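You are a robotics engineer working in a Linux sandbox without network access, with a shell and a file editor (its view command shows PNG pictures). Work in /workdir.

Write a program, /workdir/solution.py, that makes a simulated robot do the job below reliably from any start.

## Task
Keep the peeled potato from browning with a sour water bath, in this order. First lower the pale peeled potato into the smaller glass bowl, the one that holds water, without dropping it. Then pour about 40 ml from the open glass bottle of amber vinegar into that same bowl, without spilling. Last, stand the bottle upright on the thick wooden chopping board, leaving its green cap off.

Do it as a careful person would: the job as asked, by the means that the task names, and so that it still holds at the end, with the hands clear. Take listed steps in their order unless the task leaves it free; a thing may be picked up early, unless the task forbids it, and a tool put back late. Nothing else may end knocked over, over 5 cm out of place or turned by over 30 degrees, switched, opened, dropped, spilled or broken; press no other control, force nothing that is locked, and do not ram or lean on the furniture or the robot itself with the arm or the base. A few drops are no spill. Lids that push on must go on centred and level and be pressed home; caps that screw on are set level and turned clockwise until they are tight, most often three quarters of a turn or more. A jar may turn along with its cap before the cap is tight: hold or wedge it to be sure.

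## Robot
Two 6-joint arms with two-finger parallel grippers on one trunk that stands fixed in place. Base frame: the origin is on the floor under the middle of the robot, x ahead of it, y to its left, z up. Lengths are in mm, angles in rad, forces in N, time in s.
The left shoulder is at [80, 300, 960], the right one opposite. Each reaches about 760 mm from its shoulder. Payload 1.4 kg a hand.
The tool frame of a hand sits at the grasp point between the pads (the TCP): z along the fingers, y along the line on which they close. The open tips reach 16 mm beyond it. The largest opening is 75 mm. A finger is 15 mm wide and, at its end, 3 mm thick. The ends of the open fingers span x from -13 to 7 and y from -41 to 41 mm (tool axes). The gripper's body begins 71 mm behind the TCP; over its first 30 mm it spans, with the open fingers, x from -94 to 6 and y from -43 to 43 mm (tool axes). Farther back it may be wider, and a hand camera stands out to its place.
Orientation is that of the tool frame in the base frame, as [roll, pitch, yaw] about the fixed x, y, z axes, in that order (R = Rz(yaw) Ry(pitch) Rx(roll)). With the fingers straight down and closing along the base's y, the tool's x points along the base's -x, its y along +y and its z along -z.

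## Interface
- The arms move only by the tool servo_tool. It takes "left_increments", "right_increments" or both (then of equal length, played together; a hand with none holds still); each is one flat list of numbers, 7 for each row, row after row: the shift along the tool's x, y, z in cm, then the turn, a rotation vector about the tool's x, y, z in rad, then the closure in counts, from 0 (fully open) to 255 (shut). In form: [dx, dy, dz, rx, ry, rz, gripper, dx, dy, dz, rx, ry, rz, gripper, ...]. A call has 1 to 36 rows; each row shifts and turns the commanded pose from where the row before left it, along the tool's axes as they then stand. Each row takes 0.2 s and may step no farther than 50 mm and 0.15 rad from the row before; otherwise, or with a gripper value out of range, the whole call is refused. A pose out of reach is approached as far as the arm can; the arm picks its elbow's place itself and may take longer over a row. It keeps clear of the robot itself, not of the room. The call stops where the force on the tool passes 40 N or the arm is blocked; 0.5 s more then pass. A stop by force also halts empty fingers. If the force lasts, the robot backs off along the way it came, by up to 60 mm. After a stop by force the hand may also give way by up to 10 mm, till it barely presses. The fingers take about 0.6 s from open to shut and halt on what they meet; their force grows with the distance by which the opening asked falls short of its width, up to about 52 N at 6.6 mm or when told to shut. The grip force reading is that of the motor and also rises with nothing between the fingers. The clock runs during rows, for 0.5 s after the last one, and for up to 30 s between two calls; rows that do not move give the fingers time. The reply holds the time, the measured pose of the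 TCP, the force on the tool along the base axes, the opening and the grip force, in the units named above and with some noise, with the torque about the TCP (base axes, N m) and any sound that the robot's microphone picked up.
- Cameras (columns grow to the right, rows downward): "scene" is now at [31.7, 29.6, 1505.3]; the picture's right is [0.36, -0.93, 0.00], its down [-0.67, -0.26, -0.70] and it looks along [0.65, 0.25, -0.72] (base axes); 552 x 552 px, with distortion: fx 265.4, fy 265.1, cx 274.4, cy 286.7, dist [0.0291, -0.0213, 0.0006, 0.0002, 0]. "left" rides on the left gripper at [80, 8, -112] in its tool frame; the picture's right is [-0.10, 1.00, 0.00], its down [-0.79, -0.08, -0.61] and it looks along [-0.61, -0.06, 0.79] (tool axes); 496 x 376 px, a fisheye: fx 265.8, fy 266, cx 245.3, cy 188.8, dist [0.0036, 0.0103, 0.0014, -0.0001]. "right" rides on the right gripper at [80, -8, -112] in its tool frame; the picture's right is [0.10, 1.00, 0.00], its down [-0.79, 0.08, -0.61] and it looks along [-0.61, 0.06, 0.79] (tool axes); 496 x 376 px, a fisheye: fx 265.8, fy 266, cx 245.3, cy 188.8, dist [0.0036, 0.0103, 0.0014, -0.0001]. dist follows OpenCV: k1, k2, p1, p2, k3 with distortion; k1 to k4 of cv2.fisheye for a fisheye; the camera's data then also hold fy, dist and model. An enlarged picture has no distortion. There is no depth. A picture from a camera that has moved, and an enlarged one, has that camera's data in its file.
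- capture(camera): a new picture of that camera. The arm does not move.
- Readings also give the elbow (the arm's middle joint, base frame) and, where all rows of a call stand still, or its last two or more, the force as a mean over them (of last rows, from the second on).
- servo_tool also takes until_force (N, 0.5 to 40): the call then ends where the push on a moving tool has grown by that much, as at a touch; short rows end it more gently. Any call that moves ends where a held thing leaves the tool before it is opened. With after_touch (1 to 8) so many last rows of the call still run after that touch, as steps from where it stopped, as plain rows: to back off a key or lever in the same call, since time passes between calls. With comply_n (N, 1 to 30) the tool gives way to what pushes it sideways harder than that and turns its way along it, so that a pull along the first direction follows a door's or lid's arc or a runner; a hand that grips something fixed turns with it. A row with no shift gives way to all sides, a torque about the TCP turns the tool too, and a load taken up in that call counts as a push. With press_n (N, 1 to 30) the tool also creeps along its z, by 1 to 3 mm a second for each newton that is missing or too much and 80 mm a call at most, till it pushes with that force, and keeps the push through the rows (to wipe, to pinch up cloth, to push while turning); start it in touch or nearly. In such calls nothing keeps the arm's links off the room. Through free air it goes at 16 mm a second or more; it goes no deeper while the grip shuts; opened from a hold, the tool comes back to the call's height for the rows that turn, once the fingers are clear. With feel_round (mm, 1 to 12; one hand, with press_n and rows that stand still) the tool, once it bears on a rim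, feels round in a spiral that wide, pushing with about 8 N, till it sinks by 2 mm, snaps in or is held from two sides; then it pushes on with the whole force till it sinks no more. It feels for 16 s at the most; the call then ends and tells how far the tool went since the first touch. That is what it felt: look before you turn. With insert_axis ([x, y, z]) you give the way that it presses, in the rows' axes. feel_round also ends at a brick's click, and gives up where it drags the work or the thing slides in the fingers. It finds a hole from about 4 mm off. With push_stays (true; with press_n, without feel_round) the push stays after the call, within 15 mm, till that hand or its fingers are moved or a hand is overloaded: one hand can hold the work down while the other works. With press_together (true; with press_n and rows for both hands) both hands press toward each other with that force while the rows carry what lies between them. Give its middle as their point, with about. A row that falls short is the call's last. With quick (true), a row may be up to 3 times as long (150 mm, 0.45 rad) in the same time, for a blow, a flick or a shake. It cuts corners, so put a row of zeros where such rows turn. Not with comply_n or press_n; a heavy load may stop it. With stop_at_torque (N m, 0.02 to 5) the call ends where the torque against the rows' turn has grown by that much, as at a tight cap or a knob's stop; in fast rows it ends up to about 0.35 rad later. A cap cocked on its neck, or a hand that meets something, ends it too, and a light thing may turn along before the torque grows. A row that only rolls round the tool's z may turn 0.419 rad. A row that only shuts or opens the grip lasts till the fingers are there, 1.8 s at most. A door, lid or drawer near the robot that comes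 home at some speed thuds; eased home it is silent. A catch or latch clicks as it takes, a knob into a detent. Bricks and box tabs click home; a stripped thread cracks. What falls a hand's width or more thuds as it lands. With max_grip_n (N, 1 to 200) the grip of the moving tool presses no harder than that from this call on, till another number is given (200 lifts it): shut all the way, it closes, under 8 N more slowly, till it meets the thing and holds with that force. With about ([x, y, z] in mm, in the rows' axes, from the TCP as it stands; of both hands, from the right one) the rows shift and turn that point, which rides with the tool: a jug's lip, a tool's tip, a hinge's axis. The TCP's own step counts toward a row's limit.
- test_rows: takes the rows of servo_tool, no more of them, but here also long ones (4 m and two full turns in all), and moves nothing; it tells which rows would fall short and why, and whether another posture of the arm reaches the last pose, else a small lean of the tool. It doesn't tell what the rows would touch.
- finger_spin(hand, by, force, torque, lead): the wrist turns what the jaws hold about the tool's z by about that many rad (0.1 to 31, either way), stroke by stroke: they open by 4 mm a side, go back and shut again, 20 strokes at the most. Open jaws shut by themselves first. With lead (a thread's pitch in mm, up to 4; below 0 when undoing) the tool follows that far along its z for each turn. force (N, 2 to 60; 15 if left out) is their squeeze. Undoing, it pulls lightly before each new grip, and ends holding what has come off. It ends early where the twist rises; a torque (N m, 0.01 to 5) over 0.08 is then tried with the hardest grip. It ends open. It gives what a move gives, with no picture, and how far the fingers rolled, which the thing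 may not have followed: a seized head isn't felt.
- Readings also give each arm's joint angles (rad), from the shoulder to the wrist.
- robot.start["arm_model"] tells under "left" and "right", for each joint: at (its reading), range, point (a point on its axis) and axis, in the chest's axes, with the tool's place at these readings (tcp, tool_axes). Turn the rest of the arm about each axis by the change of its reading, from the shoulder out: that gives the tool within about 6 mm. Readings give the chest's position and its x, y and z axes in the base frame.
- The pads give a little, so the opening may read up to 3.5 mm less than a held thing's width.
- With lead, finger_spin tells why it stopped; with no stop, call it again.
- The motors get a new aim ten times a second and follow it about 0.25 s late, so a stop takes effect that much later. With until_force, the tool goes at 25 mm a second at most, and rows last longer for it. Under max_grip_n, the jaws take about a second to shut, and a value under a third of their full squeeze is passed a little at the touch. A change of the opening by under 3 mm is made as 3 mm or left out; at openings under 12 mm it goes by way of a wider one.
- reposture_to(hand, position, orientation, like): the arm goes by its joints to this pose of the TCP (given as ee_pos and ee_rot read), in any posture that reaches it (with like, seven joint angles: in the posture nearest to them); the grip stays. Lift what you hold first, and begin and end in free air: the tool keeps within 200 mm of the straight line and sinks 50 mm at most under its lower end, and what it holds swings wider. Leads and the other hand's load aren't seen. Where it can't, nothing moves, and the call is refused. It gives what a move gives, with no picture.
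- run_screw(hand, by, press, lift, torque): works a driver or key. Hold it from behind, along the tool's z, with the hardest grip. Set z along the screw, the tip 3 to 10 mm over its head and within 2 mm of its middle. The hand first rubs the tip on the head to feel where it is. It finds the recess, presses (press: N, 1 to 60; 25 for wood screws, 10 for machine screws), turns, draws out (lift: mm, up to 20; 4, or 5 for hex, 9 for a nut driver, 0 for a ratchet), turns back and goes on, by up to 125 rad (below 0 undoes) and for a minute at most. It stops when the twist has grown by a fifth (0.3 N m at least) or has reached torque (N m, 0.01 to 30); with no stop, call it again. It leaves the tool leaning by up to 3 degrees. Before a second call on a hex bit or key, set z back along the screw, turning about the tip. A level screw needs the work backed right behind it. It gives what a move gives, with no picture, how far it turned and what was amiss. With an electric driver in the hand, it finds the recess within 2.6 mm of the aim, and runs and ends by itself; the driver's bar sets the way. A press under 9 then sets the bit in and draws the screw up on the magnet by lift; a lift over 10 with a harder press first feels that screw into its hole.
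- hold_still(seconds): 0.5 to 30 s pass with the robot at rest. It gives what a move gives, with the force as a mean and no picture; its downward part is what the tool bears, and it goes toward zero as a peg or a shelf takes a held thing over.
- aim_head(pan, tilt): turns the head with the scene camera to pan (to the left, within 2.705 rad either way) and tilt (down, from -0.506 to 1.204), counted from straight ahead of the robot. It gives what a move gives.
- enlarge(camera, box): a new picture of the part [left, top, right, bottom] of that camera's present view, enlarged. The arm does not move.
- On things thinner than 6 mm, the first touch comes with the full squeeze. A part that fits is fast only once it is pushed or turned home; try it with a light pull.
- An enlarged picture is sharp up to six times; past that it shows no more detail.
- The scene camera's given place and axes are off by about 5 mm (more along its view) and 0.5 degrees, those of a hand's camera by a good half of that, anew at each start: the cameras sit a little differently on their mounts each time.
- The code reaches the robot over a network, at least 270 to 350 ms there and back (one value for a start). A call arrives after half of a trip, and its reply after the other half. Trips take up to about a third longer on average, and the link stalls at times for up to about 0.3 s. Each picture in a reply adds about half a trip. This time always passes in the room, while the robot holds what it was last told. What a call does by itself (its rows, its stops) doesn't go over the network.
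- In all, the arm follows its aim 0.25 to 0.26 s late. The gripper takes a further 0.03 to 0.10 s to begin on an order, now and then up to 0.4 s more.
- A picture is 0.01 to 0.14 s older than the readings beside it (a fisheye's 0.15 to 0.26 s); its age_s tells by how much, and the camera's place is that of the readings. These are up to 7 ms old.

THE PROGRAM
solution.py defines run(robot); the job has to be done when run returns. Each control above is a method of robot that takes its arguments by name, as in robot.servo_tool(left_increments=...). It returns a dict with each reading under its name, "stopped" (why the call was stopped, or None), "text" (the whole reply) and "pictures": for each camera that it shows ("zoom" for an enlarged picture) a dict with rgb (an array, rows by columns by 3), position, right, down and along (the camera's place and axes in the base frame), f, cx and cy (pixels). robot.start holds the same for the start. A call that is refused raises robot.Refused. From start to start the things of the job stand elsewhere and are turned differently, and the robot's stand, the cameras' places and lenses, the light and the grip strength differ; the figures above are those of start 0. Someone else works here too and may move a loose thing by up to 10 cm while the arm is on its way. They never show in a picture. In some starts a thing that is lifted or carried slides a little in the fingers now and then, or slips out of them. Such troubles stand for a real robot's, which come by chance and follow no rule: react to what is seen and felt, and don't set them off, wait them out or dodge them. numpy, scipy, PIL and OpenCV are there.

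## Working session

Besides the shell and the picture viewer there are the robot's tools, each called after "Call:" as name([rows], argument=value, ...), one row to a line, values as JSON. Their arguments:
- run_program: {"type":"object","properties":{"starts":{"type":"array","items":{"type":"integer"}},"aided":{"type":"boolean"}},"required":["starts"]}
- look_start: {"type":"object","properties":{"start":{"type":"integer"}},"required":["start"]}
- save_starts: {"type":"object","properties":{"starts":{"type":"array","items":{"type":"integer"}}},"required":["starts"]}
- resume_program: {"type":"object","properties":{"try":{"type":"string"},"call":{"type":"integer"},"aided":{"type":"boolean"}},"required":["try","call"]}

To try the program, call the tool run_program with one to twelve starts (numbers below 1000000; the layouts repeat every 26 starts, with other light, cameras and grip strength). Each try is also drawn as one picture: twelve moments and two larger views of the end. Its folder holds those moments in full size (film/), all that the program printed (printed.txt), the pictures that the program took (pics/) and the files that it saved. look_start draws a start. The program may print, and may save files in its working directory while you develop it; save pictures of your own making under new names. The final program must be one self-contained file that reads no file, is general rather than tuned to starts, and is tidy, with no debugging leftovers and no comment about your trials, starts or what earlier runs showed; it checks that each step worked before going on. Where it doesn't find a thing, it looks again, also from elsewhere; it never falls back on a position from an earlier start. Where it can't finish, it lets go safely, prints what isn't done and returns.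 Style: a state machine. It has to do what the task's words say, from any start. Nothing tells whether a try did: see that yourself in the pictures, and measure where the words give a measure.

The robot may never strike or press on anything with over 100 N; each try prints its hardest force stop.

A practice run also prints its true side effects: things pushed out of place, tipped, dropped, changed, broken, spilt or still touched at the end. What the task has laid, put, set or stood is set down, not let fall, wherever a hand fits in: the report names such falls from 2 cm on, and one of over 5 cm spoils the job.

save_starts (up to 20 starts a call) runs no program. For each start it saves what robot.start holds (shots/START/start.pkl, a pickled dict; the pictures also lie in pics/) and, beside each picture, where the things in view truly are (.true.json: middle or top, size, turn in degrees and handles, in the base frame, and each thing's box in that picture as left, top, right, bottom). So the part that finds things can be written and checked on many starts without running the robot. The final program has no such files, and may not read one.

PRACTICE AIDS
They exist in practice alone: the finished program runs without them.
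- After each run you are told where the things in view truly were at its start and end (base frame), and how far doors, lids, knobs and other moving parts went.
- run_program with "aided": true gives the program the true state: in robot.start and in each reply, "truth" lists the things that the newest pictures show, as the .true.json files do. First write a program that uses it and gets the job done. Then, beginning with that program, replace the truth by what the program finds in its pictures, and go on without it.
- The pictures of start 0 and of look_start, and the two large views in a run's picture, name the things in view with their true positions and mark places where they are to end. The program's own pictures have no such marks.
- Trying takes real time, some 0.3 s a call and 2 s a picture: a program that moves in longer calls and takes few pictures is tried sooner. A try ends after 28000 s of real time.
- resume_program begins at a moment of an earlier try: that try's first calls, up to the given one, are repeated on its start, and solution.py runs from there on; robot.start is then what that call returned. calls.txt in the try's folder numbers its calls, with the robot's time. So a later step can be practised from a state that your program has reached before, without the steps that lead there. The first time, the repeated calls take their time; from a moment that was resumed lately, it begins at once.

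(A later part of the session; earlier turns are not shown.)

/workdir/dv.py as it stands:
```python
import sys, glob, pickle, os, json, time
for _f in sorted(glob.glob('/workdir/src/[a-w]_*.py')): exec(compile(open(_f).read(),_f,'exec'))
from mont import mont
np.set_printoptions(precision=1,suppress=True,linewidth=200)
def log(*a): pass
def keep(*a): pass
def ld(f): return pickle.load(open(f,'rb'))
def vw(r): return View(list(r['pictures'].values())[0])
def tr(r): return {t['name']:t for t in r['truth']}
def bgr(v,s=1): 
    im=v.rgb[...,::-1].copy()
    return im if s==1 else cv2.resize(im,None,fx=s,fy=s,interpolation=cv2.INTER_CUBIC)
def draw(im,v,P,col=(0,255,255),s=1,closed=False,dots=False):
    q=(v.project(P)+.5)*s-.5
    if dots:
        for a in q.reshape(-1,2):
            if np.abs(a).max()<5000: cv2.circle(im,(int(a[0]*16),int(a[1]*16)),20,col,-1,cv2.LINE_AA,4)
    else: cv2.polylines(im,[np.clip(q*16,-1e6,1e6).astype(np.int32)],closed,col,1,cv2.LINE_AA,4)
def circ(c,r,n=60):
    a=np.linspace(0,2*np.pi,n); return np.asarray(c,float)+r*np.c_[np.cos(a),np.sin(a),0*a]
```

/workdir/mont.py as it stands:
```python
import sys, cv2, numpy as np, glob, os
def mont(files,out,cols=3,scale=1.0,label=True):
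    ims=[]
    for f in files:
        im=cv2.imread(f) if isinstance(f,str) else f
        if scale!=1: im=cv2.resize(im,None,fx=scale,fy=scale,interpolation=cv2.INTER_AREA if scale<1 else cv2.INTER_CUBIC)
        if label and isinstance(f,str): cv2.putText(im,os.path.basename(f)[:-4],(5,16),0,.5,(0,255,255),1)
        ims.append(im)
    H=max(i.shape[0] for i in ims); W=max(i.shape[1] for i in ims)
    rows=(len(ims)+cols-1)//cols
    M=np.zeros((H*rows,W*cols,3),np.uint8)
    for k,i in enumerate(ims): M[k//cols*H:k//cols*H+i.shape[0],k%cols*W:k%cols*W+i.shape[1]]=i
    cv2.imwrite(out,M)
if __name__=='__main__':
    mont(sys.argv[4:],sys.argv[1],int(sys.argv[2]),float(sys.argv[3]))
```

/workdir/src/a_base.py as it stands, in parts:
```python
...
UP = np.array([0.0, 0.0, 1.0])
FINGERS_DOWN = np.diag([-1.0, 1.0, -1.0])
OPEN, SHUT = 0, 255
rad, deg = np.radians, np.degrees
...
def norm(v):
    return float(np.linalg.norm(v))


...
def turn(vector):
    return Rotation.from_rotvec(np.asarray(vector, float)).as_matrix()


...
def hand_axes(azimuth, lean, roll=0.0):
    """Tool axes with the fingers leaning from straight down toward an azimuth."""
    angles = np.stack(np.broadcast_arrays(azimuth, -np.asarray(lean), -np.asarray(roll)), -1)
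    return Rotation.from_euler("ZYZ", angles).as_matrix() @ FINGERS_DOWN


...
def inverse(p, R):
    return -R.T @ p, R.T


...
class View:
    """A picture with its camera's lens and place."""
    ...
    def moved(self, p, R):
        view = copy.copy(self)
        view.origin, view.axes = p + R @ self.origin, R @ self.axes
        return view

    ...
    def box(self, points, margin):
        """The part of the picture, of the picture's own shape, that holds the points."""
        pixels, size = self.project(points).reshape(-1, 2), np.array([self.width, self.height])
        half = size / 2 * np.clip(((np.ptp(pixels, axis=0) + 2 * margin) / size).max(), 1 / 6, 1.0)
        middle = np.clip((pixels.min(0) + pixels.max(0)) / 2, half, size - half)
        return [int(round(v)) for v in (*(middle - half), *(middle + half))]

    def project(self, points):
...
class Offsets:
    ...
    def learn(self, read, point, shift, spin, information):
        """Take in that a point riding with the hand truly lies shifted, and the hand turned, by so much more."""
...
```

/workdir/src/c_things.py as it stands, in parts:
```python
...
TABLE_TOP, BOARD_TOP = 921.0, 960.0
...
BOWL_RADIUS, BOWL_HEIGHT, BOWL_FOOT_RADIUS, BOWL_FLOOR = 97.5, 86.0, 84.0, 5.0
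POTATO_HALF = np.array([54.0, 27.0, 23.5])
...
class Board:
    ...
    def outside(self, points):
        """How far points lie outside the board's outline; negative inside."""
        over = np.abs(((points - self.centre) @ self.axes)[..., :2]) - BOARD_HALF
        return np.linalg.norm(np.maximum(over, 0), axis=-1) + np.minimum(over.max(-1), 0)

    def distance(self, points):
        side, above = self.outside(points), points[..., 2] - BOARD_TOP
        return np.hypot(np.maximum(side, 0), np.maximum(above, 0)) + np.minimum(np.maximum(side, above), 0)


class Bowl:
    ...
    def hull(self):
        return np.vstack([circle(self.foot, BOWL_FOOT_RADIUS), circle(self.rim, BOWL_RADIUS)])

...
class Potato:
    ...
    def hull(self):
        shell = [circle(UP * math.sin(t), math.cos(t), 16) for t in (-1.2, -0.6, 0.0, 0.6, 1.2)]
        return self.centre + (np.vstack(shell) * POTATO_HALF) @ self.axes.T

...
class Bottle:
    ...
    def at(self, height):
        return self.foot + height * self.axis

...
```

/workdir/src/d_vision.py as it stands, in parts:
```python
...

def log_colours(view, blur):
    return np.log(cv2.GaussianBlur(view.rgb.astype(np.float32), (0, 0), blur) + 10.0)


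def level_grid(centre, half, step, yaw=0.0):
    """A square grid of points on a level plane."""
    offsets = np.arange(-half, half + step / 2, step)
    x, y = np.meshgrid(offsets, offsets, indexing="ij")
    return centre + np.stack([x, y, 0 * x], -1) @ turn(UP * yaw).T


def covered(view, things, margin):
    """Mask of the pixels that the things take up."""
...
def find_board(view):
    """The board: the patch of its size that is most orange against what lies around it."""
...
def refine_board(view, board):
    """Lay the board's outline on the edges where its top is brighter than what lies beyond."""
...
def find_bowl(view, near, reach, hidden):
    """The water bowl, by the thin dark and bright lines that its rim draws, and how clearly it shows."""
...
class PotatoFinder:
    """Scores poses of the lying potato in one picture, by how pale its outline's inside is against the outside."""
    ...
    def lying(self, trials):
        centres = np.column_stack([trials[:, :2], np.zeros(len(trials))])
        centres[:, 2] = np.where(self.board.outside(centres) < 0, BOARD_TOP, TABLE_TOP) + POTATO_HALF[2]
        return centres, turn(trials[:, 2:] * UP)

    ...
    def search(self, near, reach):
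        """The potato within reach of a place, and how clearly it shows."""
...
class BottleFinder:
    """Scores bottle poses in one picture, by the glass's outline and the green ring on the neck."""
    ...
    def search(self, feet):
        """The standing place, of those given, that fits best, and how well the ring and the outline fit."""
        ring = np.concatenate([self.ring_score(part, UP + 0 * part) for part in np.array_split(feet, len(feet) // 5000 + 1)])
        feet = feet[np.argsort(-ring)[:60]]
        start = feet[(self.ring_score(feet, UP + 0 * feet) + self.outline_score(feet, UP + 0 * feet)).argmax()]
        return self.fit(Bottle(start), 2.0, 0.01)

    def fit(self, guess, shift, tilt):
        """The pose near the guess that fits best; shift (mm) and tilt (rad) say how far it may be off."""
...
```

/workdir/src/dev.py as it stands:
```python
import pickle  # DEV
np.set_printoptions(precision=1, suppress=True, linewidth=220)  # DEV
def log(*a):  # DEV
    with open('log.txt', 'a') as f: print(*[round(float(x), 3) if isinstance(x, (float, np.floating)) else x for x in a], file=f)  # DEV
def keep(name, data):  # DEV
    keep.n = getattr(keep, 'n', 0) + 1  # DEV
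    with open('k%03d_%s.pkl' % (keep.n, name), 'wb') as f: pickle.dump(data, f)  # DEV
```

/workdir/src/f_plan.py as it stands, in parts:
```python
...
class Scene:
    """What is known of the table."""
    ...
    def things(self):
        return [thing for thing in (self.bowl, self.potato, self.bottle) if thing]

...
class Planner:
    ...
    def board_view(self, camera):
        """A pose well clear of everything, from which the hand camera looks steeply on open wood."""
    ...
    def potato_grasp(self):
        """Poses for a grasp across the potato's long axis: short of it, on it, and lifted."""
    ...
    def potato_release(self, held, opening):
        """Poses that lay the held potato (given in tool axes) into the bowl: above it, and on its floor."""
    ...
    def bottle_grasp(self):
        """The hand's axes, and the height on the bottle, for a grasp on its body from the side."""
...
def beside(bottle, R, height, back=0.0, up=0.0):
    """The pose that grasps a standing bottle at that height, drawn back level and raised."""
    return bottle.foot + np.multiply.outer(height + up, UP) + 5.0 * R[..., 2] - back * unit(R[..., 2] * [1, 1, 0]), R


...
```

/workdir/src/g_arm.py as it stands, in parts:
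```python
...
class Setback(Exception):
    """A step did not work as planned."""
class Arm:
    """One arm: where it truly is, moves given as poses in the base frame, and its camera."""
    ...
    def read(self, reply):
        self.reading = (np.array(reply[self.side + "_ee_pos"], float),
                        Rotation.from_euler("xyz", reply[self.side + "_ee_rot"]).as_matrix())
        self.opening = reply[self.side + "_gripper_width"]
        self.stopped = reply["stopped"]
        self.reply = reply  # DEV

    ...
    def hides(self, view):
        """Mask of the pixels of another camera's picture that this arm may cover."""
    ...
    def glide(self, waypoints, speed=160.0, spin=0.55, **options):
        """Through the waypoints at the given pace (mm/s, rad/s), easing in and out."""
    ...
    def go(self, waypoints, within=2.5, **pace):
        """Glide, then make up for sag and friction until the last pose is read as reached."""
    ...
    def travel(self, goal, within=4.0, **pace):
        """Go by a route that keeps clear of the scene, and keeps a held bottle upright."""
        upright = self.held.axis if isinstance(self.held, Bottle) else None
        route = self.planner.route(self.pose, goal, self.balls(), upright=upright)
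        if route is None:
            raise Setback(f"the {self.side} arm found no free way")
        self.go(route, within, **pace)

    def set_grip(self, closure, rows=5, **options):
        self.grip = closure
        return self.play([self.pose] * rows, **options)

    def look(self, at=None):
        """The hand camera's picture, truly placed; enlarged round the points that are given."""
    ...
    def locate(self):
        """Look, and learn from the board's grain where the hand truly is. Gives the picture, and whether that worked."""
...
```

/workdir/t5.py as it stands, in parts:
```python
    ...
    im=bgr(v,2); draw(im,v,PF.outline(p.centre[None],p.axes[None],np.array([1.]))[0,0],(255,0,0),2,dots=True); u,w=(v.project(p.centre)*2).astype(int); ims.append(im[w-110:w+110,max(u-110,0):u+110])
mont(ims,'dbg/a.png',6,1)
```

```bash
cd /workdir; cat >> src/g_arm.py <<'E'


class Head:
    """The head camera."""

    def __init__(self, robot):
        self.robot, self.aimed, self.view = robot, None, None

    def aim(self, pan, tilt):
        if self.aimed != (pan, tilt):
            self.robot.aim_head(pan=pan, tilt=tilt)
            self.aimed = (pan, tilt)
        self.view = View(self.robot.capture(camera="scene")["pictures"]["scene"])
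        keep('head', dict(view=vars(self.view)))  # DEV

    def zoom(self, points):
        view = View(self.robot.enlarge(camera="scene", box=self.view.box(points, 4))["pictures"]["zoom"])
        keep('zoom', dict(view=vars(view)))  # DEV
        return view
E
cat > src/y_job.py <<'E'


# ---------------------------------------------------------------- the job

class Job:
    """A state machine: each state does one step, checks it, and returns the next state."""

    HEAD_AIMS = ((0.1, 0.75), (0.3, 0.8), (-0.15, 0.75), (0.1, 0.55), (0.1, 0.95))

    def __init__(self, robot):
        self.robot, self.scene, self.head = robot, Scene(), Head(robot)
        self.left, self.right = Arm(robot, "left", self.scene), Arm(robot, "right", self.scene)

    # -- shared moves and looks

    @staticmethod
    def rest_pose(arm):
        return np.array([265.0, 480.0 * arm.outward, 1060.0]), hand_axes(0.6 * arm.outward, 0.3)

    def find_things(self):
        """Fill the scene from the head camera. Gives the names of the things that were not found."""
        scene, head = self.scene, self.head
        board = find_board(head.view)
        overview = board and head.zoom(level_grid(board.centre, 235.0, 470.0))
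        board = board and refine_board(overview, board)
        if not board:
            return ["board"]
        bowl, bowl_seen = find_bowl(overview, board.centre, 170.0, np.zeros(overview.rgb.shape[:2], bool))
        potato, potato_seen = PotatoFinder(overview, board).search(board.centre, 300.0)
        beside_board = board.centre - [0.0, 340.0, 0.0]
        aside = head.zoom([level_grid(beside_board * [1, 1, 0] + z * UP, 190.0, 380.0) for z in (TABLE_TOP, 1150.0)])
        if potato_seen < POTATO_SEEN:
            potato, potato_seen = PotatoFinder(aside, board).search(beside_board, 250.0)
        bottle = self.find_bottle(aside, board, beside_board) or self.find_bottle(overview, board, board.centre)
        scene.board, scene.bottle = board, bottle
        scene.bowl = bowl if bowl_seen > BOWL_SEEN else None
        scene.potato = potato if potato_seen > POTATO_SEEN else None
        scene.overview, scene.open_wood = overview, (~covered(overview, scene.things(), 4)).astype(np.float32)
        return [name for name in ("bowl", "potato", "bottle") if not getattr(scene, name)]

    def find_bottle(self, view, board, near):
        feet = board.put(level_grid(near, 260.0, 2.0).reshape(-1, 3))
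        bottle = BottleFinder(view).search(feet)[0]
        bottle, ring, outline = BottleFinder(self.head.zoom(bottle.hull())).fit(bottle, 2.0, 0.01)
        log('bottle', bottle.foot, bottle.axis, ring, outline)  # DEV
        return Bottle(board.put(bottle.at(120.0))) if ring > RING_SEEN and outline > OUTLINE_SEEN else None

    def calibrate(self, arm):
        """Learn where the arm truly is, from a view of the board taken well clear of everything."""
        pose = arm.planner.board_view(arm.camera)
        if pose is None:
            raise Setback(f"the {arm.side} hand has no view of the board")
        arm.travel(pose, 8.0)
        if not arm.locate()[1]:
            raise Setback(f"the {arm.side} hand's camera did not recognise the board")

    # -- states

    def clear_view(self):
        for arm in (self.left, self.right):
            p = arm.pose[0]
            raised = [(p + [-10.0, 0.0, 140.0], FINGERS_DOWN)] if p[2] < 1000.0 else []
            bend = (np.array([290.0, 400.0 * arm.outward, 1045.0]), hand_axes(0.3 * arm.outward, 0.2))
            arm.glide(raised + ([bend] if abs(p[1]) < 400.0 else []) + [self.rest_pose(arm)])
        return self.survey

    def survey(self):
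        for aim in self.HEAD_AIMS:
            self.head.aim(*aim)
            missing = self.find_things()
            if not missing:
                break
        else:
            raise Setback("not found: " + ", ".join(missing))
        scene = self.scene
        if norm((scene.potato.centre - scene.bowl.foot)[:2]) > BOWL_FOOT_RADIUS - 20.0:
            return self.pick_potato
        return self.pick_bottle

    def pick_potato(self):
        arm, scene = self.left, self.scene
        self.calibrate(arm)
        for _ in range(4):
            plan = arm.planner.potato_grasp()
            if plan is None:
                raise Setback("the potato is out of reach")
            before, grasp, lifted = plan
            planned = scene.potato
            arm.travel(before)
            if self.potato_stays(arm, planned):
                shift = scene.potato.centre - planned.centre
                arm.go([(grasp[0] + shift - 38.0 * grasp[1][:, 2], grasp[1])], speed=80.0)
                if self.potato_stays(arm, planned):
                    break
                arm.go([before], 6.0)
        else:
            raise Setback("the potato did not lie still")
        arm.go([(grasp[0] + scene.potato.centre - planned.centre, grasp[1])], 2.0, speed=60.0)
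        arm.set_grip(SHUT, 7, max_grip_n=30.0)
        log('grip', arm.opening, arm.reply['left_finger_force'])  # DEV
        arm.held, scene.potato = scene.potato.moved(*inverse(*arm.pose)), None
        arm.go([lifted], 6.0, speed=80.0)
        if not 40.0 < arm.opening < 68.0:
            raise Setback("the potato is not in the hand")
        return self.lower_potato

    def potato_stays(self, arm, planned):
        """Look at the potato from the hand; is it still about where the grasp was planned?"""
        view = arm.locate()[0]
        potato, seen = PotatoFinder(view, self.scene.board, own_fingers(view, arm)).search(planned.centre, 130.0)
        if seen < POTATO_SEEN:
            raise Setback("the hand's camera does not see the potato")
        log('potato at', potato.centre - planned.centre, deg(potato.yaw - planned.yaw))  # DEV
        self.scene.potato = potato
        return norm(potato.centre - planned.centre) < 12.0 and abs(math.sin(potato.yaw - planned.yaw)) < 0.2

    def lower_potato(self):
        arm, scene = self.left, self.scene
        plan = arm.planner.potato_release(arm.held, 72.0)
        if plan is None:
            raise Setback("the bowl is out of reach")
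        above, lying = plan
        arm.travel(above, speed=120.0)
        arm.locate()
        view = self.head.zoom(scene.bowl.hull())
        log('bowl now', find_bowl(view, scene.bowl.foot, 110.0, arm.hides(view))[0].foot - scene.bowl.foot)  # DEV
        arm.go([(lying[0] + 15.0 * UP, lying[1])], speed=70.0)
        arm.locate()
        arm.go([lying], 1.5, speed=30.0)
        arm.look()  # DEV
        arm.set_grip(12)
        arm.look()  # DEV
        arm.held, scene.potato = None, arm.held.moved(*arm.pose)
        arm.go([above], 8.0, speed=80.0)
        arm.set_grip(OPEN, 1)
        arm.travel(self.rest_pose(arm), 15.0)
        return self.survey

    def pick_bottle(self):
        arm, scene = self.left, self.scene
        plan = arm.planner.bottle_grasp()
        if plan is None:
            raise Setback("the bottle is out of reach")
        self.calibrate(arm)
        arm.travel(beside(scene.bottle, *plan, 120.0, 10.0))
        self.sight_bottle(arm, 7.0, 0.025)
        arm.go([beside(scene.bottle, *plan, 60.0)], 2.0, speed=80.0)
        self.sight_bottle(arm, 2.5, 0.01)
        arm.go([beside(scene.bottle, *plan, 28.0)], 1.5, speed=50.0)
        arm.look()  # DEV
        arm.go([beside(scene.bottle, *plan)], 2.0, speed=50.0)
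        arm.look()  # DEV
        arm.set_grip(SHUT, 7, max_grip_n=200.0)
        log('grip', arm.opening, arm.reply['left_finger_force'])  # DEV
        bottle = scene.bottle
        arm.held, scene.bottle = bottle.moved(*inverse(*arm.pose)), None
        arm.look()  # DEV
        arm.go([beside(bottle, *plan, 0.0, 20.0), beside(bottle, *plan, 35.0, 50.0)], 5.0, speed=60.0)
        return self.pour

    def sight_bottle(self, arm, shift, tilt):
        """Fit the standing bottle in the hand's picture: that tells its place, and the hand's height and tilt."""
        scene, view = self.scene, arm.look()
        bottle, ring, outline = BottleFinder(view, own_fingers(view, arm)).fit(scene.bottle, shift, tilt)
        log('sight', bottle.at(100) - scene.bottle.at(100), deg(bottle.axis[:2]), ring, outline)  # DEV
        if outline < OUTLINE_SEEN:
            raise Setback("the bottle is not where it was")
        in_hand = bottle.moved(*inverse(*arm.pose))
        arm.offsets.learn(arm.reading, bottle.at(100.0), (scene.bottle.foot - bottle.foot) * UP, np.cross(bottle.axis, UP),
                          np.diag([0.0, 0.0, 1 / 3.0, 1 / 0.015, 1 / 0.015, 0.0]) ** 2)
        scene.bottle = Bottle(scene.board.put(in_hand.moved(*arm.pose).at(100.0)))
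E
cat >> src/e_register.py <<'E'


def own_fingers(view, arm):
    """Mask of what a hand's own fingers and gripper cover in its camera's picture."""
    h = arm.opening / 2
    finger = np.array([[8, h - 1, 17], [-7, h - 1, 17], [8, h + 5, 17], [8, h + 24, -55], [8, h - 1, -70], [-62, h - 1, -70]])
    rack = np.array([[x, y, z] for x in (8.0, -90.0) for y in (-60.0, 0.0, 60.0) for z in (-65.0, -100.0)])
    mask = np.zeros((view.height, view.width), np.uint8)
    p, R = arm.pose
    for part in (finger, finger * [1, -1, 1], rack):
        pixels = np.clip(view.project(p + part @ R.T), -3000, 3000)
        cv2.fillConvexPoly(mask, cv2.convexHull(np.round(pixels).astype(np.int32)), 1)
    return mask > 0
E
python3 - <<'E'
s=open('/workdir/src/c_things.py').read()
s=s.replace('''    def distance(self, points):
        side, above''','''    def put(self, points):
        """The places under the points, on the board or on the table."""
        level = np.where(self.outside(points) < 0, BOARD_TOP, TABLE_TOP)
        return np.concatenate([points[..., :2], level[..., None]], -1)

    def distance(self, points):
        side, above''')
open('/workdir/src/c_things.py','w').write(s)
s=open('/workdir/src/d_vision.py').read()
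s=s.replace('''        centres = np.column_stack([trials[:, :2], np.zeros(len(trials))])
        centres[:, 2] = np.where(self.board.outside(centres) < 0, BOARD_TOP, TABLE_TOP) + POTATO_HALF[2]
        return centres, turn(trials[:, 2:] * UP)''','''        return self.board.put(trials) + POTATO_HALF[2] * UP, turn(trials[:, 2:] * UP)''')
s=s.replace("def log_colours(","BOWL_SEEN, POTATO_SEEN, RING_SEEN, OUTLINE_SEEN = 0.5, 0.28, 0.3, 0.55\n\n\ndef log_colours(",1)
open('/workdir/src/d_vision.py','w').write(s)
E
cat > src/z_x3.py <<'E'

    def pour(self):
        arm, scene = self.left, self.scene
        arm.look()
        tipped = arm.planner.pour(arm.held, rad([0, 30, 55, 75, 92]))
        arm.travel(tipped(0.0), speed=110.0)
        keep('state', dict(offsets=arm.offsets.values, cov=arm.offsets.covariance, mount=arm.mount, held=vars(arm.held), bowl=scene.bowl.foot, board=scene.board.centre, poses=[tipped(rad(t)) for t in range(0, 100)]))
        def shoulder():
            b = arm.held.moved(*arm.pose)
            return Bottle(b.foot, b.axis).hull()[24:36].tolist() + [b.at(105), b.at(175)]
        arm.look(); arm.look(shoulder())
        for a, b in ((0, 30), (30, 70), (70, 76), (76, 79), (79, 82), (82, 84)):
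            arm.go([tipped(rad(t)) for t in np.linspace(a, b, 6)[1:]], spin=0.4 if b < 75 else 0.1)
            r = self.robot.hold_still(seconds=2.0); log('tilt', b, r['text'][-300:] if b == 84 else [l for l in r['text'].split('\n') if 'sound' in l])
            arm.look()
            if b == 30: arm.look(shoulder())
            else: self.head.zoom(np.vstack([scene.bowl.hull(), arm.held.moved(*arm.pose).hull()]))
        arm.go([tipped(rad(t)) for t in np.linspace(84, 30, 9)[1:]])
        arm.look(); arm.look(shoulder())
        arm.go([tipped(rad(t)) for t in np.linspace(30, 0, 6)[1:]])
        arm.look(); arm.look(shoulder())
        return None


def run(robot):
    job = Job(robot)
    state = job.clear_view
    while state:
        log('STATE', state.__name__)
        try:
            state = state()
        except Setback as e:
            log('SETBACK', e); print(e); break
E
cat > build.sh <<'E'
#!/bin/bash
cd /workdir; cat src/a_base.py src/dev.py src/[b-h]_*.py src/y_job.py "$@" > solution.py; python3 -m pyflakes solution.py 2>/dev/null | head; python3 -c "import ast;ast.parse(open('solution.py').read())"; wc -l solution.py
E
chmod +x build.sh; ./build.sh src/z_x3.py
```

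```text
1286 solution.py
```

Call:
run_program(starts=[2])

```text
start 2: the program ran to its end; ended at 200 s after 125 calls; force stops 0; side effects: vinegar is still touched; picture: runs/008_start2/film.png
truly, at the start (base frame, mm): peeled potato middle [572.0, 62.0, 983.0], turned 0.0 degrees; glass water bowl middle [590.0, 218.0, 1003.0], turned 90.0 degrees; vinegar bottle middle [526.0, -140.0, 1038.0], turned -116.0 degrees; chopping board middle [590.0, 228.0, 940.0], turned 90.0 degrees; woven placemat middle [609.0, -202.0, 921.0], its own corners [[849.0, -398.0, 921.0], [849.0, -7.0, 921.0], [369.0, -8.0, 921.0], [372.0, -396.0, 921.0]], 100% lying open; lid middle [650.0, -180.0, 929.0], turned 90.0 degrees; potato middle [575.0, 607.0, 997.0], turned 33.0 degrees; potato middle [602.0, 555.0, 1008.0], turned -175.0 degrees; potato middle [577.0, 670.0, 976.0], turned 84.0 degrees; saucepan lid middle [492.0, -652.0, 1035.0], turned -70.0 degrees; saucepan middle [520.0, -730.0, 969.0], turned -70.0 degrees; woven placemat middle [609.0, 664.0, 921.0], its own corners [[849.0, 469.0, 921.0], [849.0, 859.0, 921.0], [369.0, 859.0, 921.0], [369.0, 469.0, 921.0]], 100% lying open; large glass bowl middle [642.0, 634.0, 979.0], turned 90.0 degrees
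truly, at the end (base frame, mm): glass water bowl middle [590.0, 218.0, 1003.0], turned 90.0 degrees; vinegar bottle middle [625.0, 359.0, 1141.0], turned -101.0 degrees; chopping board middle [590.0, 228.0, 940.0], turned 90.0 degrees; potato middle [602.0, 555.0, 1008.0], turned -175.0 degrees; potato middle [675.0, 566.0, 992.0], turned 46.0 degrees; saucepan lid middle [492.0, -652.0, 1035.0], turned -70.0 degrees; potato middle [575.0, 607.0, 997.0], turned 33.0 degrees; large glass bowl middle [642.0, 634.0, 979.0], turned 90.0 degrees; saucepan middle [520.0, -730.0, 969.0], turned -70.0 degrees; potato middle [653.0, 656.0, 1003.0], turned -178.0 degrees; potato middle [689.0, 639.0, 954.0], turned 95.0 degrees; woven placemat middle [609.0, 664.0, 921.0], its own corners [[849.0, 469.0, 921.0], [849.0, 859.0, 921.0], [369.0, 859.0, 921.0], [369.0, 469.0, 921.0]], 100% lying open
```

```bash
cd /workdir; cut -c1-210 runs/008_start2/log.txt; ls runs/008_start2 | tr '\n' ' '
```

```text
STATE clear_view
  move left 9 [ 264.9  477.7 1057.5] err [-0.1 -2.3 -2.5] [-0.3  1.  -0.6] F [ 0.6 -1.5 -2.9] w 74.9 None t 2.5 []
  move right 13 [ 261.7 -479.5 1059. ] err [-3.3  0.5 -1. ] [ 0.2  0.6 -0.1] F [-0.3  1.9 -1.6] w 74.9 None t 6.1 []
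STATE survey
find board (np.float64(40.300422005031386), (np.float64(585.0), np.float64(235.0), np.float64(0.0)), np.float64(0.4398497583145192))
board [588.2 228.6  -0. ] 0.495
bowl [587.4 218.8] 0.89 0.158
potato [572.1  66.3  -0. ] 0.728 0.907
bottle [ 527.3 -135.9  918.9] [-0.  0.  1.] 0.888 0.717
STATE pick_potato
plan [410.49, 223.17, 1113.09, -0.27, 0.5, -0.28] -5.6
route 0.076 0.08
  move left 12 [ 410.   226.7 1119.3] err [-0.5  3.5  6.2] [ 0.  -0.7  0.5] F [ 4.2 -0.2  3.3] w 74.9 None t 16.6 []
mount [ 0.7  3.1 -2.3] 0.76
locate 164 159 0.143 [-5.3  4.1 -1.5] [-0.6 -4.5 -2.1]
plan [-0.51, 0.02, -0.76, 0.13, 2.49, 0.11] 1.691
route 0.032 0.046
  move left 10 [ 531.    60.7 1044. ] err [1.6 2.6 0.6] [ 0.  -0.4 -0.1] F [-9.3  8.9 -5.7] w 74.9 None t 21.1 []
locate 77 67 0.266 [-4.7  2.6 -6.4] [ 0.4  0.7 -0.2]
potato [581.7  66.4  -0. ] 0.37 0.729
potato at [9.5 0.1 0. ] 0.686
  move left 5 [ 554.4   59.9 1017. ] err [ 0.4 -1.2  4.5] [ 0.  -1.   0.2] F [ 1.1 -1.7  4.8] w 74.9 None t 24.6 []
  move left 1 [ 555.7   59.5 1004.9] err [ 1.8 -1.6 -7.6] [0.4 0.9 0. ] F [ 6.1 -4.7  1.9] w 74.9 None t 25.8 []
  move left 1 [ 554.3   60.8 1007.4] err [ 0.3 -0.3 -5.1] [ 0.   0.3 -0.1] F [ 2.4 -1.9 -0.9] w 74.9 None t 27.0 []
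  move left 1 [ 554.5   60.5 1017.8] err [ 0.5 -0.6  5.2] [-0.5 -0.6 -0.1] F [ 6.5 -3.9  0.2] w 74.9 None t 28.2 []
locate 110 95 0.24 [-3.9  0.8 -2.2] [-0.  -0.1 -0.2]
potato [580.9  66.3  -0. ] 0.368 0.767
potato at [8.8 0.1 0. ] -0.93
  move left 6 [577.2  68.8 980.9] err [-2.   2.8 -4.4] [0.4 0.3 0.3] F [ 4.5 -3.8  0.7] w 74.9 None t 31.8 []
  move left 1 [578.5  68.2 982. ] err [-0.8  2.2 -3.3] [0.2 0.  0.2] F [ 4.8 -3.6  1.5] w 74.9 None t 32.9 []
  move left 1 [578.6  68.3 981.9] err [-0.7  2.2 -3.4] [0.2 0.  0.2] F [-2.4  0.7 -1.5] w 74.9 None t 34.0 []
  move left 1 [577.7  68.8 992.1] err [-1.5  2.8  6.8] [-0.3 -0.8  0.1] F [-2.3 -0.1 -0.2] w 74.9 None t 35.2 []
  move left 7 [573.2  70.2 977.2] err [ -4.5   1.4 -14.9] [ 1.4  2.5 -0.3] F [-1.1  0.7 -0.1] w 52.8 None t 38.5 []
grip 52.8 28.2
  move left 6 [ 569.4   66.5 1024.5] err [ -1.1   0.5 -10.8] [ 0.3  1.4 -0.3] F [-1.5  2.9 -4.3] w 52.8 None t 40.7 []
  move left 1 [ 571.4   65.3 1041.4] err [ 1.  -0.6  6.1] [-0.6 -0.7 -0.1] F [ 9.3 -5.   2.8] w 52.8 None t 41.8 []
  move left 1 [ 570.4   66.3 1038.8] err [0.  0.4 3.6] [-0.1 -0.1 -0.1] F [ 7.2 -4.8  0.5] w 52.8 None t 42.9 []
STATE lower_potato
plan [0.11, -0.69, 0.0, 2.56, -7.01, 0.15] 1.657
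route 0.074 0.11
  move left 12 [ 580.5  212.1 1079.1] err [-1.4 -2.5 -9.1] [-0.2  0.7  0.5] F [ 1.4 -0.9 -2.4] w 52.8 None t 46.5 []
  move left 1 [ 580.3  213.4 1088.7] err [-1.6 -1.2  0.5] [ 0.1 -0.1  0.1] F [-2.5 -0.6 -4.6] w 52.8 None t 47.6 []
bowl [588.2 219.4] 0.998 0.163
bowl now [0.8 0.6 0. ]
  move left 9 [ 584.4  216.5 1015.5] err [ 2.4  1.8 18.3] [-0.4 -2.2 -0.1] F [-1.4 -0.4  0. ] w 53.1 None t 52.0 []
  move left 4 [ 585.7  214.7 1001.7] err [3.8 0.1 4.5] [-0.1 -1.  -0.4] F [ 4.2 -0.7  1.7] w 53.1 None t 53.7 []
  move left 1 [583.4 215.  996. ] err [ 1.4  0.4 -1.2] [-0.1 -0.3 -0.2] F [ 4.  -1.1  2.7] w 52.8 None t 54.8 []
locate 89 81 0.177 [-1.9  1.   2.6] [-0.1 -0.6 -0. ]
  move left 5 [582.4 214.6 987.2] err [0.5 0.  5. ] [-0.3 -0.3  0.1] F [-4.6  1.2  0.3] w 52.8 None t 57.7 []
  move left 1 [584.  213.6 985.6] err [ 2.1 -1.   3.4] [-0.2 -0.8  0. ] F [-2.2  1.8  1.4] w 52.8 None t 58.9 []
  move left 1 [585.  214.2 985.2] err [ 3.  -0.4  3. ] [-0.3 -1.1  0.1] F [0.5 0.3 3.9] w 52.5 None t 60.0 []
  move left 1 [584.7 214.1 985.4] err [ 2.8 -0.5  3.2] [-0.2 -1.1  0.1] F [-0.4  0.2  2.3] w 52.5 None t 61.1 []
  move left 5 [582.8 214.7 982.7] err [-1.5  0.4 -2.5] [ 0.3  0.7 -0.1] F [-3.9  0.7  1. ] w 71.6 None t 63.8 []
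  move left 9 [ 580.7  215.1 1071.7] err [ -1.3   0.4 -16.5] [0.7 3.2 0. ] F [-2.6  1.6 -0.5] w 71.6 None t 67.1 []
  move left 4 [ 583.3  213.7 1080.2] err [ 1.3 -0.9 -8. ] [ 0.2  0.8 -0.1] F [ 7.2 -0.9  2.9] w 71.6 None t 68.8 []
  move left 1 [ 581.3  214.6 1090.6] err [-0.6 -0.   2.4] [-0.  -0.1  0.1] F [ 5.4 -1.1  3.1] w 71.6 None t 70.0 []
  move left 1 [ 581.3  214.6 1090.9] err [-0.   0.   0.3] [ 0.  -0.1 -0.1] F [ 5.4 -0.4  2.8] w 74.6 None t 71.6 []
route 0.201 0.122
  move left 18 [ 263.3  479.1 1065.8] err [-1.7 -0.9  5.8] [ 0.6 -1.1 -0.2] F [ 0.6 -0.1  1.2] w 74.6 None t 76.2 []
STATE survey
find board (np.float64(41.2901655280072), (np.float64(585.0), np.float64(235.0), np.float64(0.0)), np.float64(0.4461467939321027))
board [588.3 228.7  -0. ] 0.497
bowl [587.7 219.3] 0.887 0.162
potato [596.4 212.6  -0. ] 0.4 0.796
bottle [ 529.2 -136.5  919.2] [-0.  0.  1.] 0.863 0.736
STATE pick_bottle
plan [0.18, 1.17, 98.12] 0.129
plan [418.54, 229.1, 1095.87, -0.09, 0.51, -0.12] -5.413
route 0.096 0.078
  move left 13 [ 418.   231.3 1089.7] err [-0.5  2.2 -6.2] [-0.8  1.2 -0.1] F [-2.5  1.8 -2.6] w 74.6 None t 85.2 []
locate 131 127 0.164 [ 4.1 -3.3  1.1] [-0.2 -0.4  0.3]
route 0.018 0.041
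  move left 13 [ 433.4  -71.1 1036.4] err [3.3 1.5 9.3] [-0.4 -0.9  0.3] F [ 2.8 -1.9  2.7] w 74.6 None t 90.0 []
  move left 1 [ 430.8  -73.3 1028.7] err [ 0.7 -0.6  1.5] [-0.  -0.6 -0. ] F [0.5 0.9 2.2] w 74.6 None t 91.1 []
sight [ 12.1 -19.    4. ] [0.4 1.2] -0.001 0.745
  move left 8 [ 491.8 -125.4 1012. ] err [-1.6 -1.9 -5.2] [ 0.1 -0.1  0.1] F [-5.1  5.7 -0.8] w 74.6 None t 94.5 []
  move left 1 [ 493.6 -123.9 1015. ] err [ 0.2 -0.4 -2.2] [0.1 0.  0.1] F [-4.8  3.3 -1.8] w 74.6 None t 95.6 []
  move left 1 [ 493.4 -123.  1014.3] err [-0.1  0.5 -2.9] [0.5 0.3 0.1] F [-7.5  6.4 -2.1] w 74.6 None t 96.8 []
  move left 1 [ 493.7 -123.2 1015.2] err [ 0.3  0.3 -1.9] [ 0.3  0.5 -0.2] F [-0.9  1.1 -0.4] w 74.6 None t 97.9 []
sight [-1.1  4.6  1.7] [0.7 0.4] 0.0 0.686
  move left 5 [ 519.9 -137.  1025.4] err [ 0.  -0.9  8.3] [-0.7 -0.6  0. ] F [-6.2  4.7 -1.3] w 74.6 None t 100.7 []
  move left 1 [ 521.  -135.6 1023.4] err [1.1 0.6 6.3] [-0.5 -0.6 -0.3] F [ 0.4 -1.6  3.4] w 74.6 None t 101.8 []
  move left 1 [ 520.2 -135.6 1013.6] err [ 0.3  0.5 -3.5] [ 0.2  0.1 -0.1] F [-4.3  3.2  0.2] w 74.6 None t 102.9 []
  move left 1 [ 519.4 -135.6 1012.8] err [-0.6  0.6 -4.3] [ 0.5  0.3 -0. ] F [-5.1  6.2 -2.6] w 74.6 None t 104.0 []
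  move left 5 [ 542.5 -152.9 1019.7] err [-0.9 -1.6  2.5] [-0.   0.1 -0.1] F [-6.3  5.4 -2. ] w 74.6 None t 106.5 []
  move left 1 [ 542.9 -153.1 1019.7] err [-0.5 -1.8  2.6] [-0.1  0.  -0.1] F [-0.5 -1.3  1. ] w 74.6 None t 107.6 []
  move left 1 [ 544.4 -153.4 1016.3] err [ 0.9 -2.1 -0.9] [-0.2 -0.2  0.1] F [ 0.8 -0.9  1.3] w 74.6 None t 108.8 []
  move left 1 [ 544.6 -153.2 1016. ] err [ 1.1 -1.9 -1.2] [-0.2 -0.4  0.1] F [ 4.3 -5.   3. ] w 74.6 None t 109.9 []
  move left 7 [ 545.6 -151.6 1014.6] err [ 1.4  1.6 -1.6] [-0.   0.1 -0.1] F [ 4.1 -4.2  2. ] w 62.0 None t 113.0 []
grip 62.0 52.0
  move left 8 [ 513.3 -124.9 1013.9] err [ -0.7   7.4 -53.2] [ 5.3  5.5 -0.4] F [ 7.2 -7.2 -4.3] w 62.0 None t 116.1 []
  move left 7 [ 503.9 -123.5 1028.6] err [-10.2   8.8 -38.5] [ 4.9  4.7 -0.1] F [ 4.5 -3.  -7.5] w 62.0 None t 118.4 []
  move left 6 [ 509.  -129.2 1057.1] err [ -5.    3.1 -10.1] [ 1.3  1.2 -0.1] F [ 0.3  0.4 -9.7] w 62.0 None t 120.5 []
  move left 1 [ 512.5 -132.7 1078.7] err [-1.6 -0.4 11.5] [-0.9 -0.8 -0.1] F [ 2.1 -1.9 -7.7] w 62.0 None t 121.6 []
STATE pour
plan [-0.41, -0.28, -0.06, 11.73, 76.15] 1.47
route 0.128 0.084
  move left 29 [ 632.   347.2 1129.3] err [-11.   -6.6  13.6] [-11.2  -5.3   0.7] F [-10.8  -3.2  -5.3] w 62.0 None t 129.5 []
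  move left 8 [ 642.9  360.8 1075.9] err [ -0.1   7.1 -39.8] [0.1 5.4 1. ] F [-10.   -3.1 -12. ] w 62.0 None t 132.0 []
  move left 6 [ 644.9  356.2 1092.1] err [  1.9   2.5 -23.7] [0.1 2.8 0.3] F [ 1.4  0.6 -7.9] w 62.0 None t 134.1 []
  move left 4 [ 639.7  352.5 1116.2] err [-3.2 -1.3  0.5] [ 0.  -0.  -0.2] F [-2.1 -0.4 -9.7] w 62.0 None t 135.8 []
  move left 9 [ 640.7  352.4 1111.2] err [-3.3 -4.3 -5.7] [-1.1  1.3 -0.8] F [13.5  2.3 -1.4] w 62.0 None t 139.7 []
  move left 1 [ 642.1  355.4 1112.7] err [-1.9 -1.3 -4.2] [-0.6  0.8 -0.2] F [ 1.3  1.1 -7.3] w 62.0 None t 140.8 []
  move left 1 [ 644.7  355.8 1116. ] err [ 0.6 -0.9 -0.8] [-0.  -0.4 -0. ] F [-1.1  0.5 -8.7] w 62.0 None t 141.9 []
tilt 30 []
  move left 11 [ 653.8  359.3 1114.1] err [ 8.9  0.2 -6.3] [ 0.   0.7 -0.8] F [ 5.3  0.7 -5.4] w 61.7 None t 149.0 []
  move left 1 [ 644.5  358.4 1115.2] err [-0.4 -0.8 -5.2] [0.2 0.1 0. ] F [ 9.2  0.3 -4.9] w 61.7 None t 150.2 []
  move left 1 [ 643.8  358.2 1116.6] err [-1.1 -0.9 -3.8] [ 0.3  0.1 -0. ] F [ 1.8  0.5 -8.8] w 61.7 None t 151.3 []
  move left 1 [ 644.2  359.  1118.3] err [-0.7 -0.2 -2.1] [ 0.3 -0.   0. ] F [-0.8  0.9 -9.7] w 61.7 None t 152.5 []
tilt 70 []
  move left 8 [ 646.2  360.6 1131.4] err [ 1.3  1.3 10.3] [-0.4 -0.5 -0.2] F [ 5.8  0.3 -4.9] w 61.7 None t 159.1 []
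  move left 1 [ 645.1  360.7 1123.8] err [0.1 1.4 2.7] [ 0.1 -0.2  0.2] F [-4.5  0.5 -8.4] w 61.7 None t 160.4 []
  move left 1 [ 645.   359.6 1123.9] err [0.1 0.4 2.9] [ 0.1 -0.3  0.1] F [ 4.1  0.8 -5.5] w 61.7 None t 161.5 []
  move left 1 [ 645.2  359.6 1123.5] err [0.3 0.4 2.5] [ 0.1 -0.3  0.1] F [ 1.8  0.6 -2.1] w 61.7 None t 162.7 []
tilt 76 []
  move left 5 [ 645.5  359.5 1126.9] err [0.5 0.2 5.5] [-0.1 -0.   0.1] F [ 1.2 -0.9 -4.9] w 61.7 None t 168.6 []
  move left 1 [ 644.6  359.8 1122. ] err [-0.3  0.5  0.6] [-0.1 -0.   0.1] F [ 2.5  0.7 -3.8] w 61.7 None t 169.8 []
tilt 79 []
  move left 5 [ 645.9  359.5 1123.5] err [0.9 0.2 1.8] [ 0.  -0.2 -0.3] F [ 0.   0.5 -4.9] w 61.7 None t 175.8 []
tilt 82 []
  move left 4 [ 647.1  360.6 1122.1] err [2.1 1.2 0.1] [ 0.2 -0.3  0.1] F [ 0.4  0.1 -4.2] w 61.7 None t 181.7 []
tilt 84 0]
right_gripper_width: 74.9
right_finger_force: 0.0
right_joint angles: [-0.731, -0.058, 0.0, 1.55, 1.354, 1.536, -0.124]
right_elbow: [63.0, -303.0, 1223.9]
chest position: [0.2, 0.2, 959.8]
chest axes: [[1.0, 0.0, -0.0001], [0.0, 1.0, -0.0001], [0.0001, 0.0001, 1.0]]
head pan, tilt: [0.099, 0.75]
  move left 11 [ 631.7  353.4 1124.6] err [-12.4  -3.3   7.8] [ 0.9 -1.6  0.5] F [ -8.5  -1.6 -10.3] w 61.7 None t 188.9 []
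  move left 4 [ 644.3  358.1 1122.8] err [0.3 1.4 5.9] [ 0.  -0.2  0.5] F [-6.6 -1.5 -9.8] w 61.7 None t 190.6 []
  move left 1 [ 645.3  355.  1119. ] err [ 1.2 -1.7  2.2] [-0.3  0.3 -0.4] F [-13.7  -1.2 -12.6] w 61.7 None t 191.9 []
  move left 1 [ 646.   358.  1115.4] err [ 2.   1.3 -1.5] [-0.2  0.1  0. ] F [ 3.7  0.3 -4.2] w 61.7 None t 193.1 []
  move left 7 [ 645.1  357.6 1125.5] err [2.1 3.8 9.7] [ 1.5 -1.5  0.7] F [ -6.9  -2.4 -10.1] w 61.7 None t 196.6 []
  move left 1 [ 645.   354.7 1118.4] err [2.  0.9 2.7] [ 0.1 -0.7  0.4] F [ 5.6  1.4 -1.9] w 61.7 None t 197.8 []
  move left 1 [ 643.3  353.  1114.3] err [ 0.3 -0.8 -1.5] [-0.1 -0.1 -0.2] F [11.8  3.3  0.1] w 61.7 None t 198.9 []
calls.txt film film.png k001_head.pkl k002_zoom.pkl k003_zoom.pkl k004_zoom.pkl k005_left.pkl k006_left.pkl k007_left.pkl k008_left.pkl k009_zoom.pkl k010_left.pkl k011_left.pkl k012_left.pkl k013_head.pkl k014_zoom.pkl k015_zoom.pkl k016_zoom.pkl k017_left.pkl k018_left.pkl k019_left.pkl k020_left.pkl k021_left.pkl k022_left.pkl k023_left.pkl k024_state.pkl k025_left.pkl k026_left.pkl k027_left.pkl k028_left.pkl k029_left.pkl k030_zoom.pkl k031_left.pkl k032_zoom.pkl k033_left.pkl k034_zoom.pkl k035_left.pkl k036_zoom.pkl k037_left.pkl k038_zoom.pkl k039_left.pkl k040_left.pkl k041_left.pkl k042_left.pkl log.txt pics printed.txt solution.py 
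```

View /workdir/runs/008_start2/film.png

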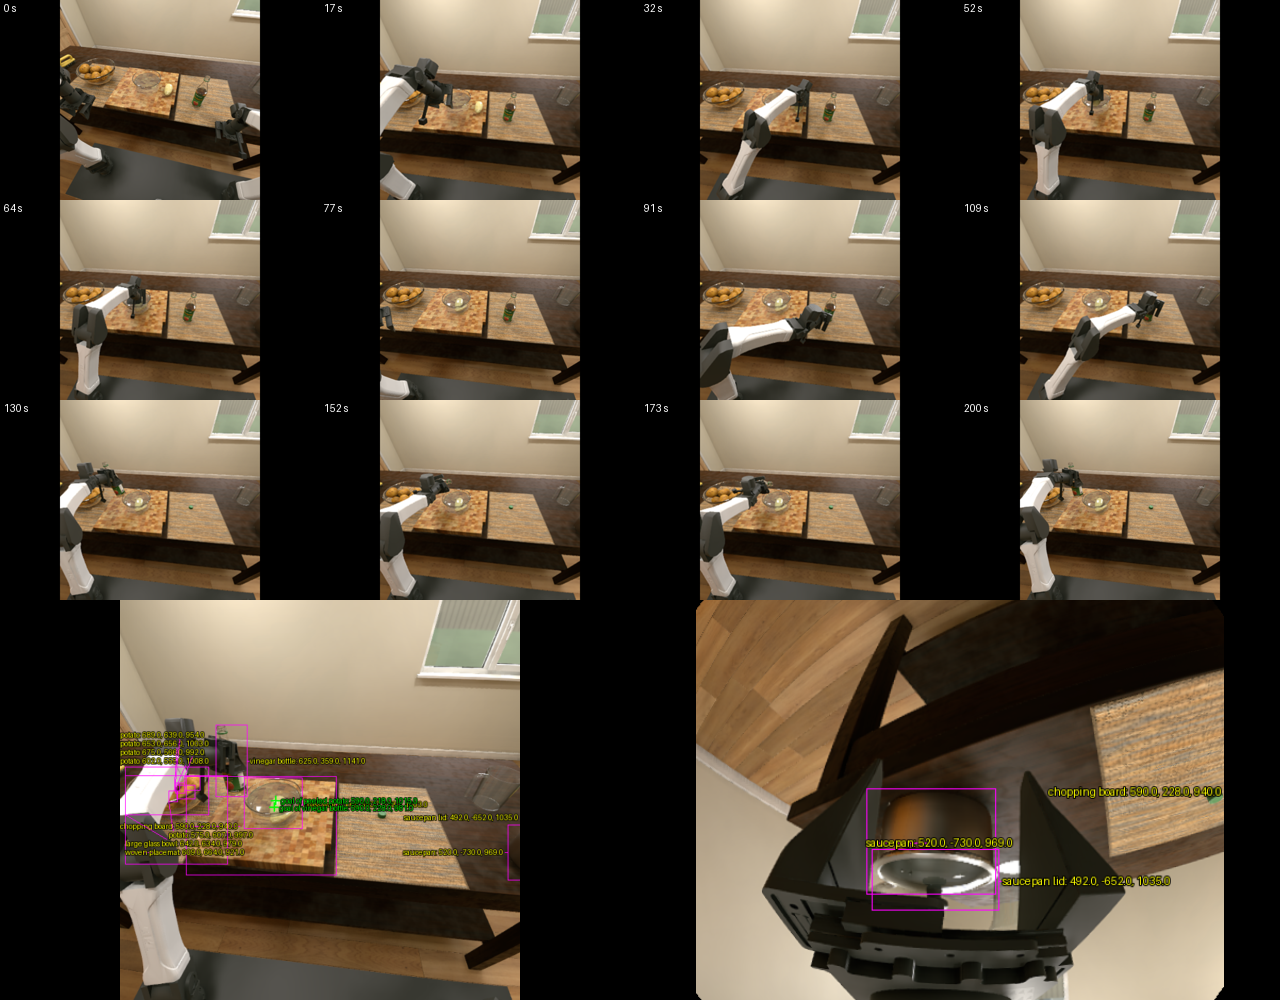

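```bash
cd /workdir; cat >> dv.py <<'E'
def kv(run,n):
    d=ld(glob.glob(f'/workdir/runs/{run}/k{n:03d}_*')[0]); v=View.__new__(View); v.__dict__.update(d['view']); v.d=d; return v
def drawb(im,v,b,col=(0,255,255),s=1):
    F=BottleFinder(v); o=F.outline(b.foot[None],b.axis[None])[0]
    for k in (0,1): draw(im,v,o[k][::2],col,s,dots=True)
    draw(im,v,F.arc(b.foot[None],b.axis[None],RING_HEIGHT,RING_RADIUS,np.linspace(-1.5,1.5,9))[0],col,s,dots=True)
    draw(im,v,F.arc(b.foot[None],b.axis[None],1.5,30.8,np.linspace(-1.5,1.5,9))[0],col,s,dots=True)
E
python3 - <<'E'
from dv import *
R='008_start2'; ims=[]
for n in (6,7,8,11,12,18,19,21,22):
    v=kv(R,n); im=bgr(v)
    if n>=18: drawb(im,v,Bottle([529.2,-136.5,921]),(255,0,0))
    cv2.putText(im,str(n),(5,20),0,.6,(0,255,255),2); ims.append(im)
mont(ims,'dbg/a.png',3,.9)
E
sed -n '60,64p' runs/008_start2/calls.txt | cut -c1-400
```

```text
60 101.8 s servo_tool
61 102.9 s servo_tool
62 104.0 s servo_tool
63 104.4 s capture
64 106.5 s servo_tool
```

View /workdir/dbg/a.png

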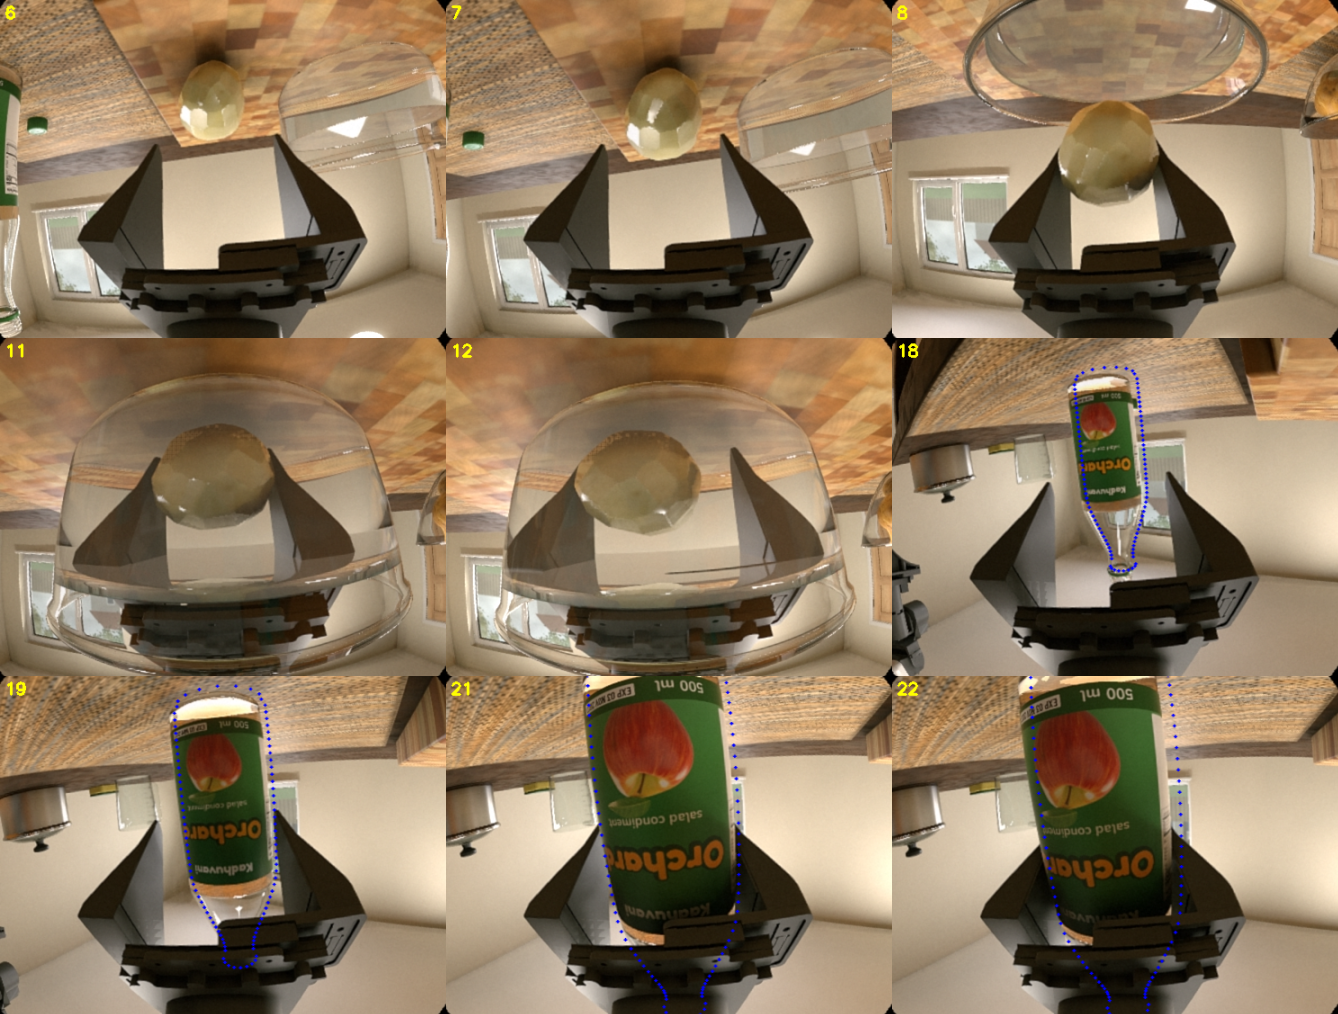

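```bash
cd /workdir; python3 - <<'E'
from dv import *
R='008_start2'; ims=[]
for n,t in ((30,70),(34,79),(38,84)):
    v=kv(R,n); im=bgr(v); cv2.putText(im,str(t),(5,20),0,.6,(0,255,255),2); ims.append(im[:420])
for n,t in ((26,0),(28,30),(37,84)):
    v=kv(R,n); im=bgr(v); cv2.putText(im,str(t),(5,20),0,.6,(0,255,255),2); ims.append(im)
mont(ims,'dbg/a.png',3,.9)
E
```

```text
(no output)
```

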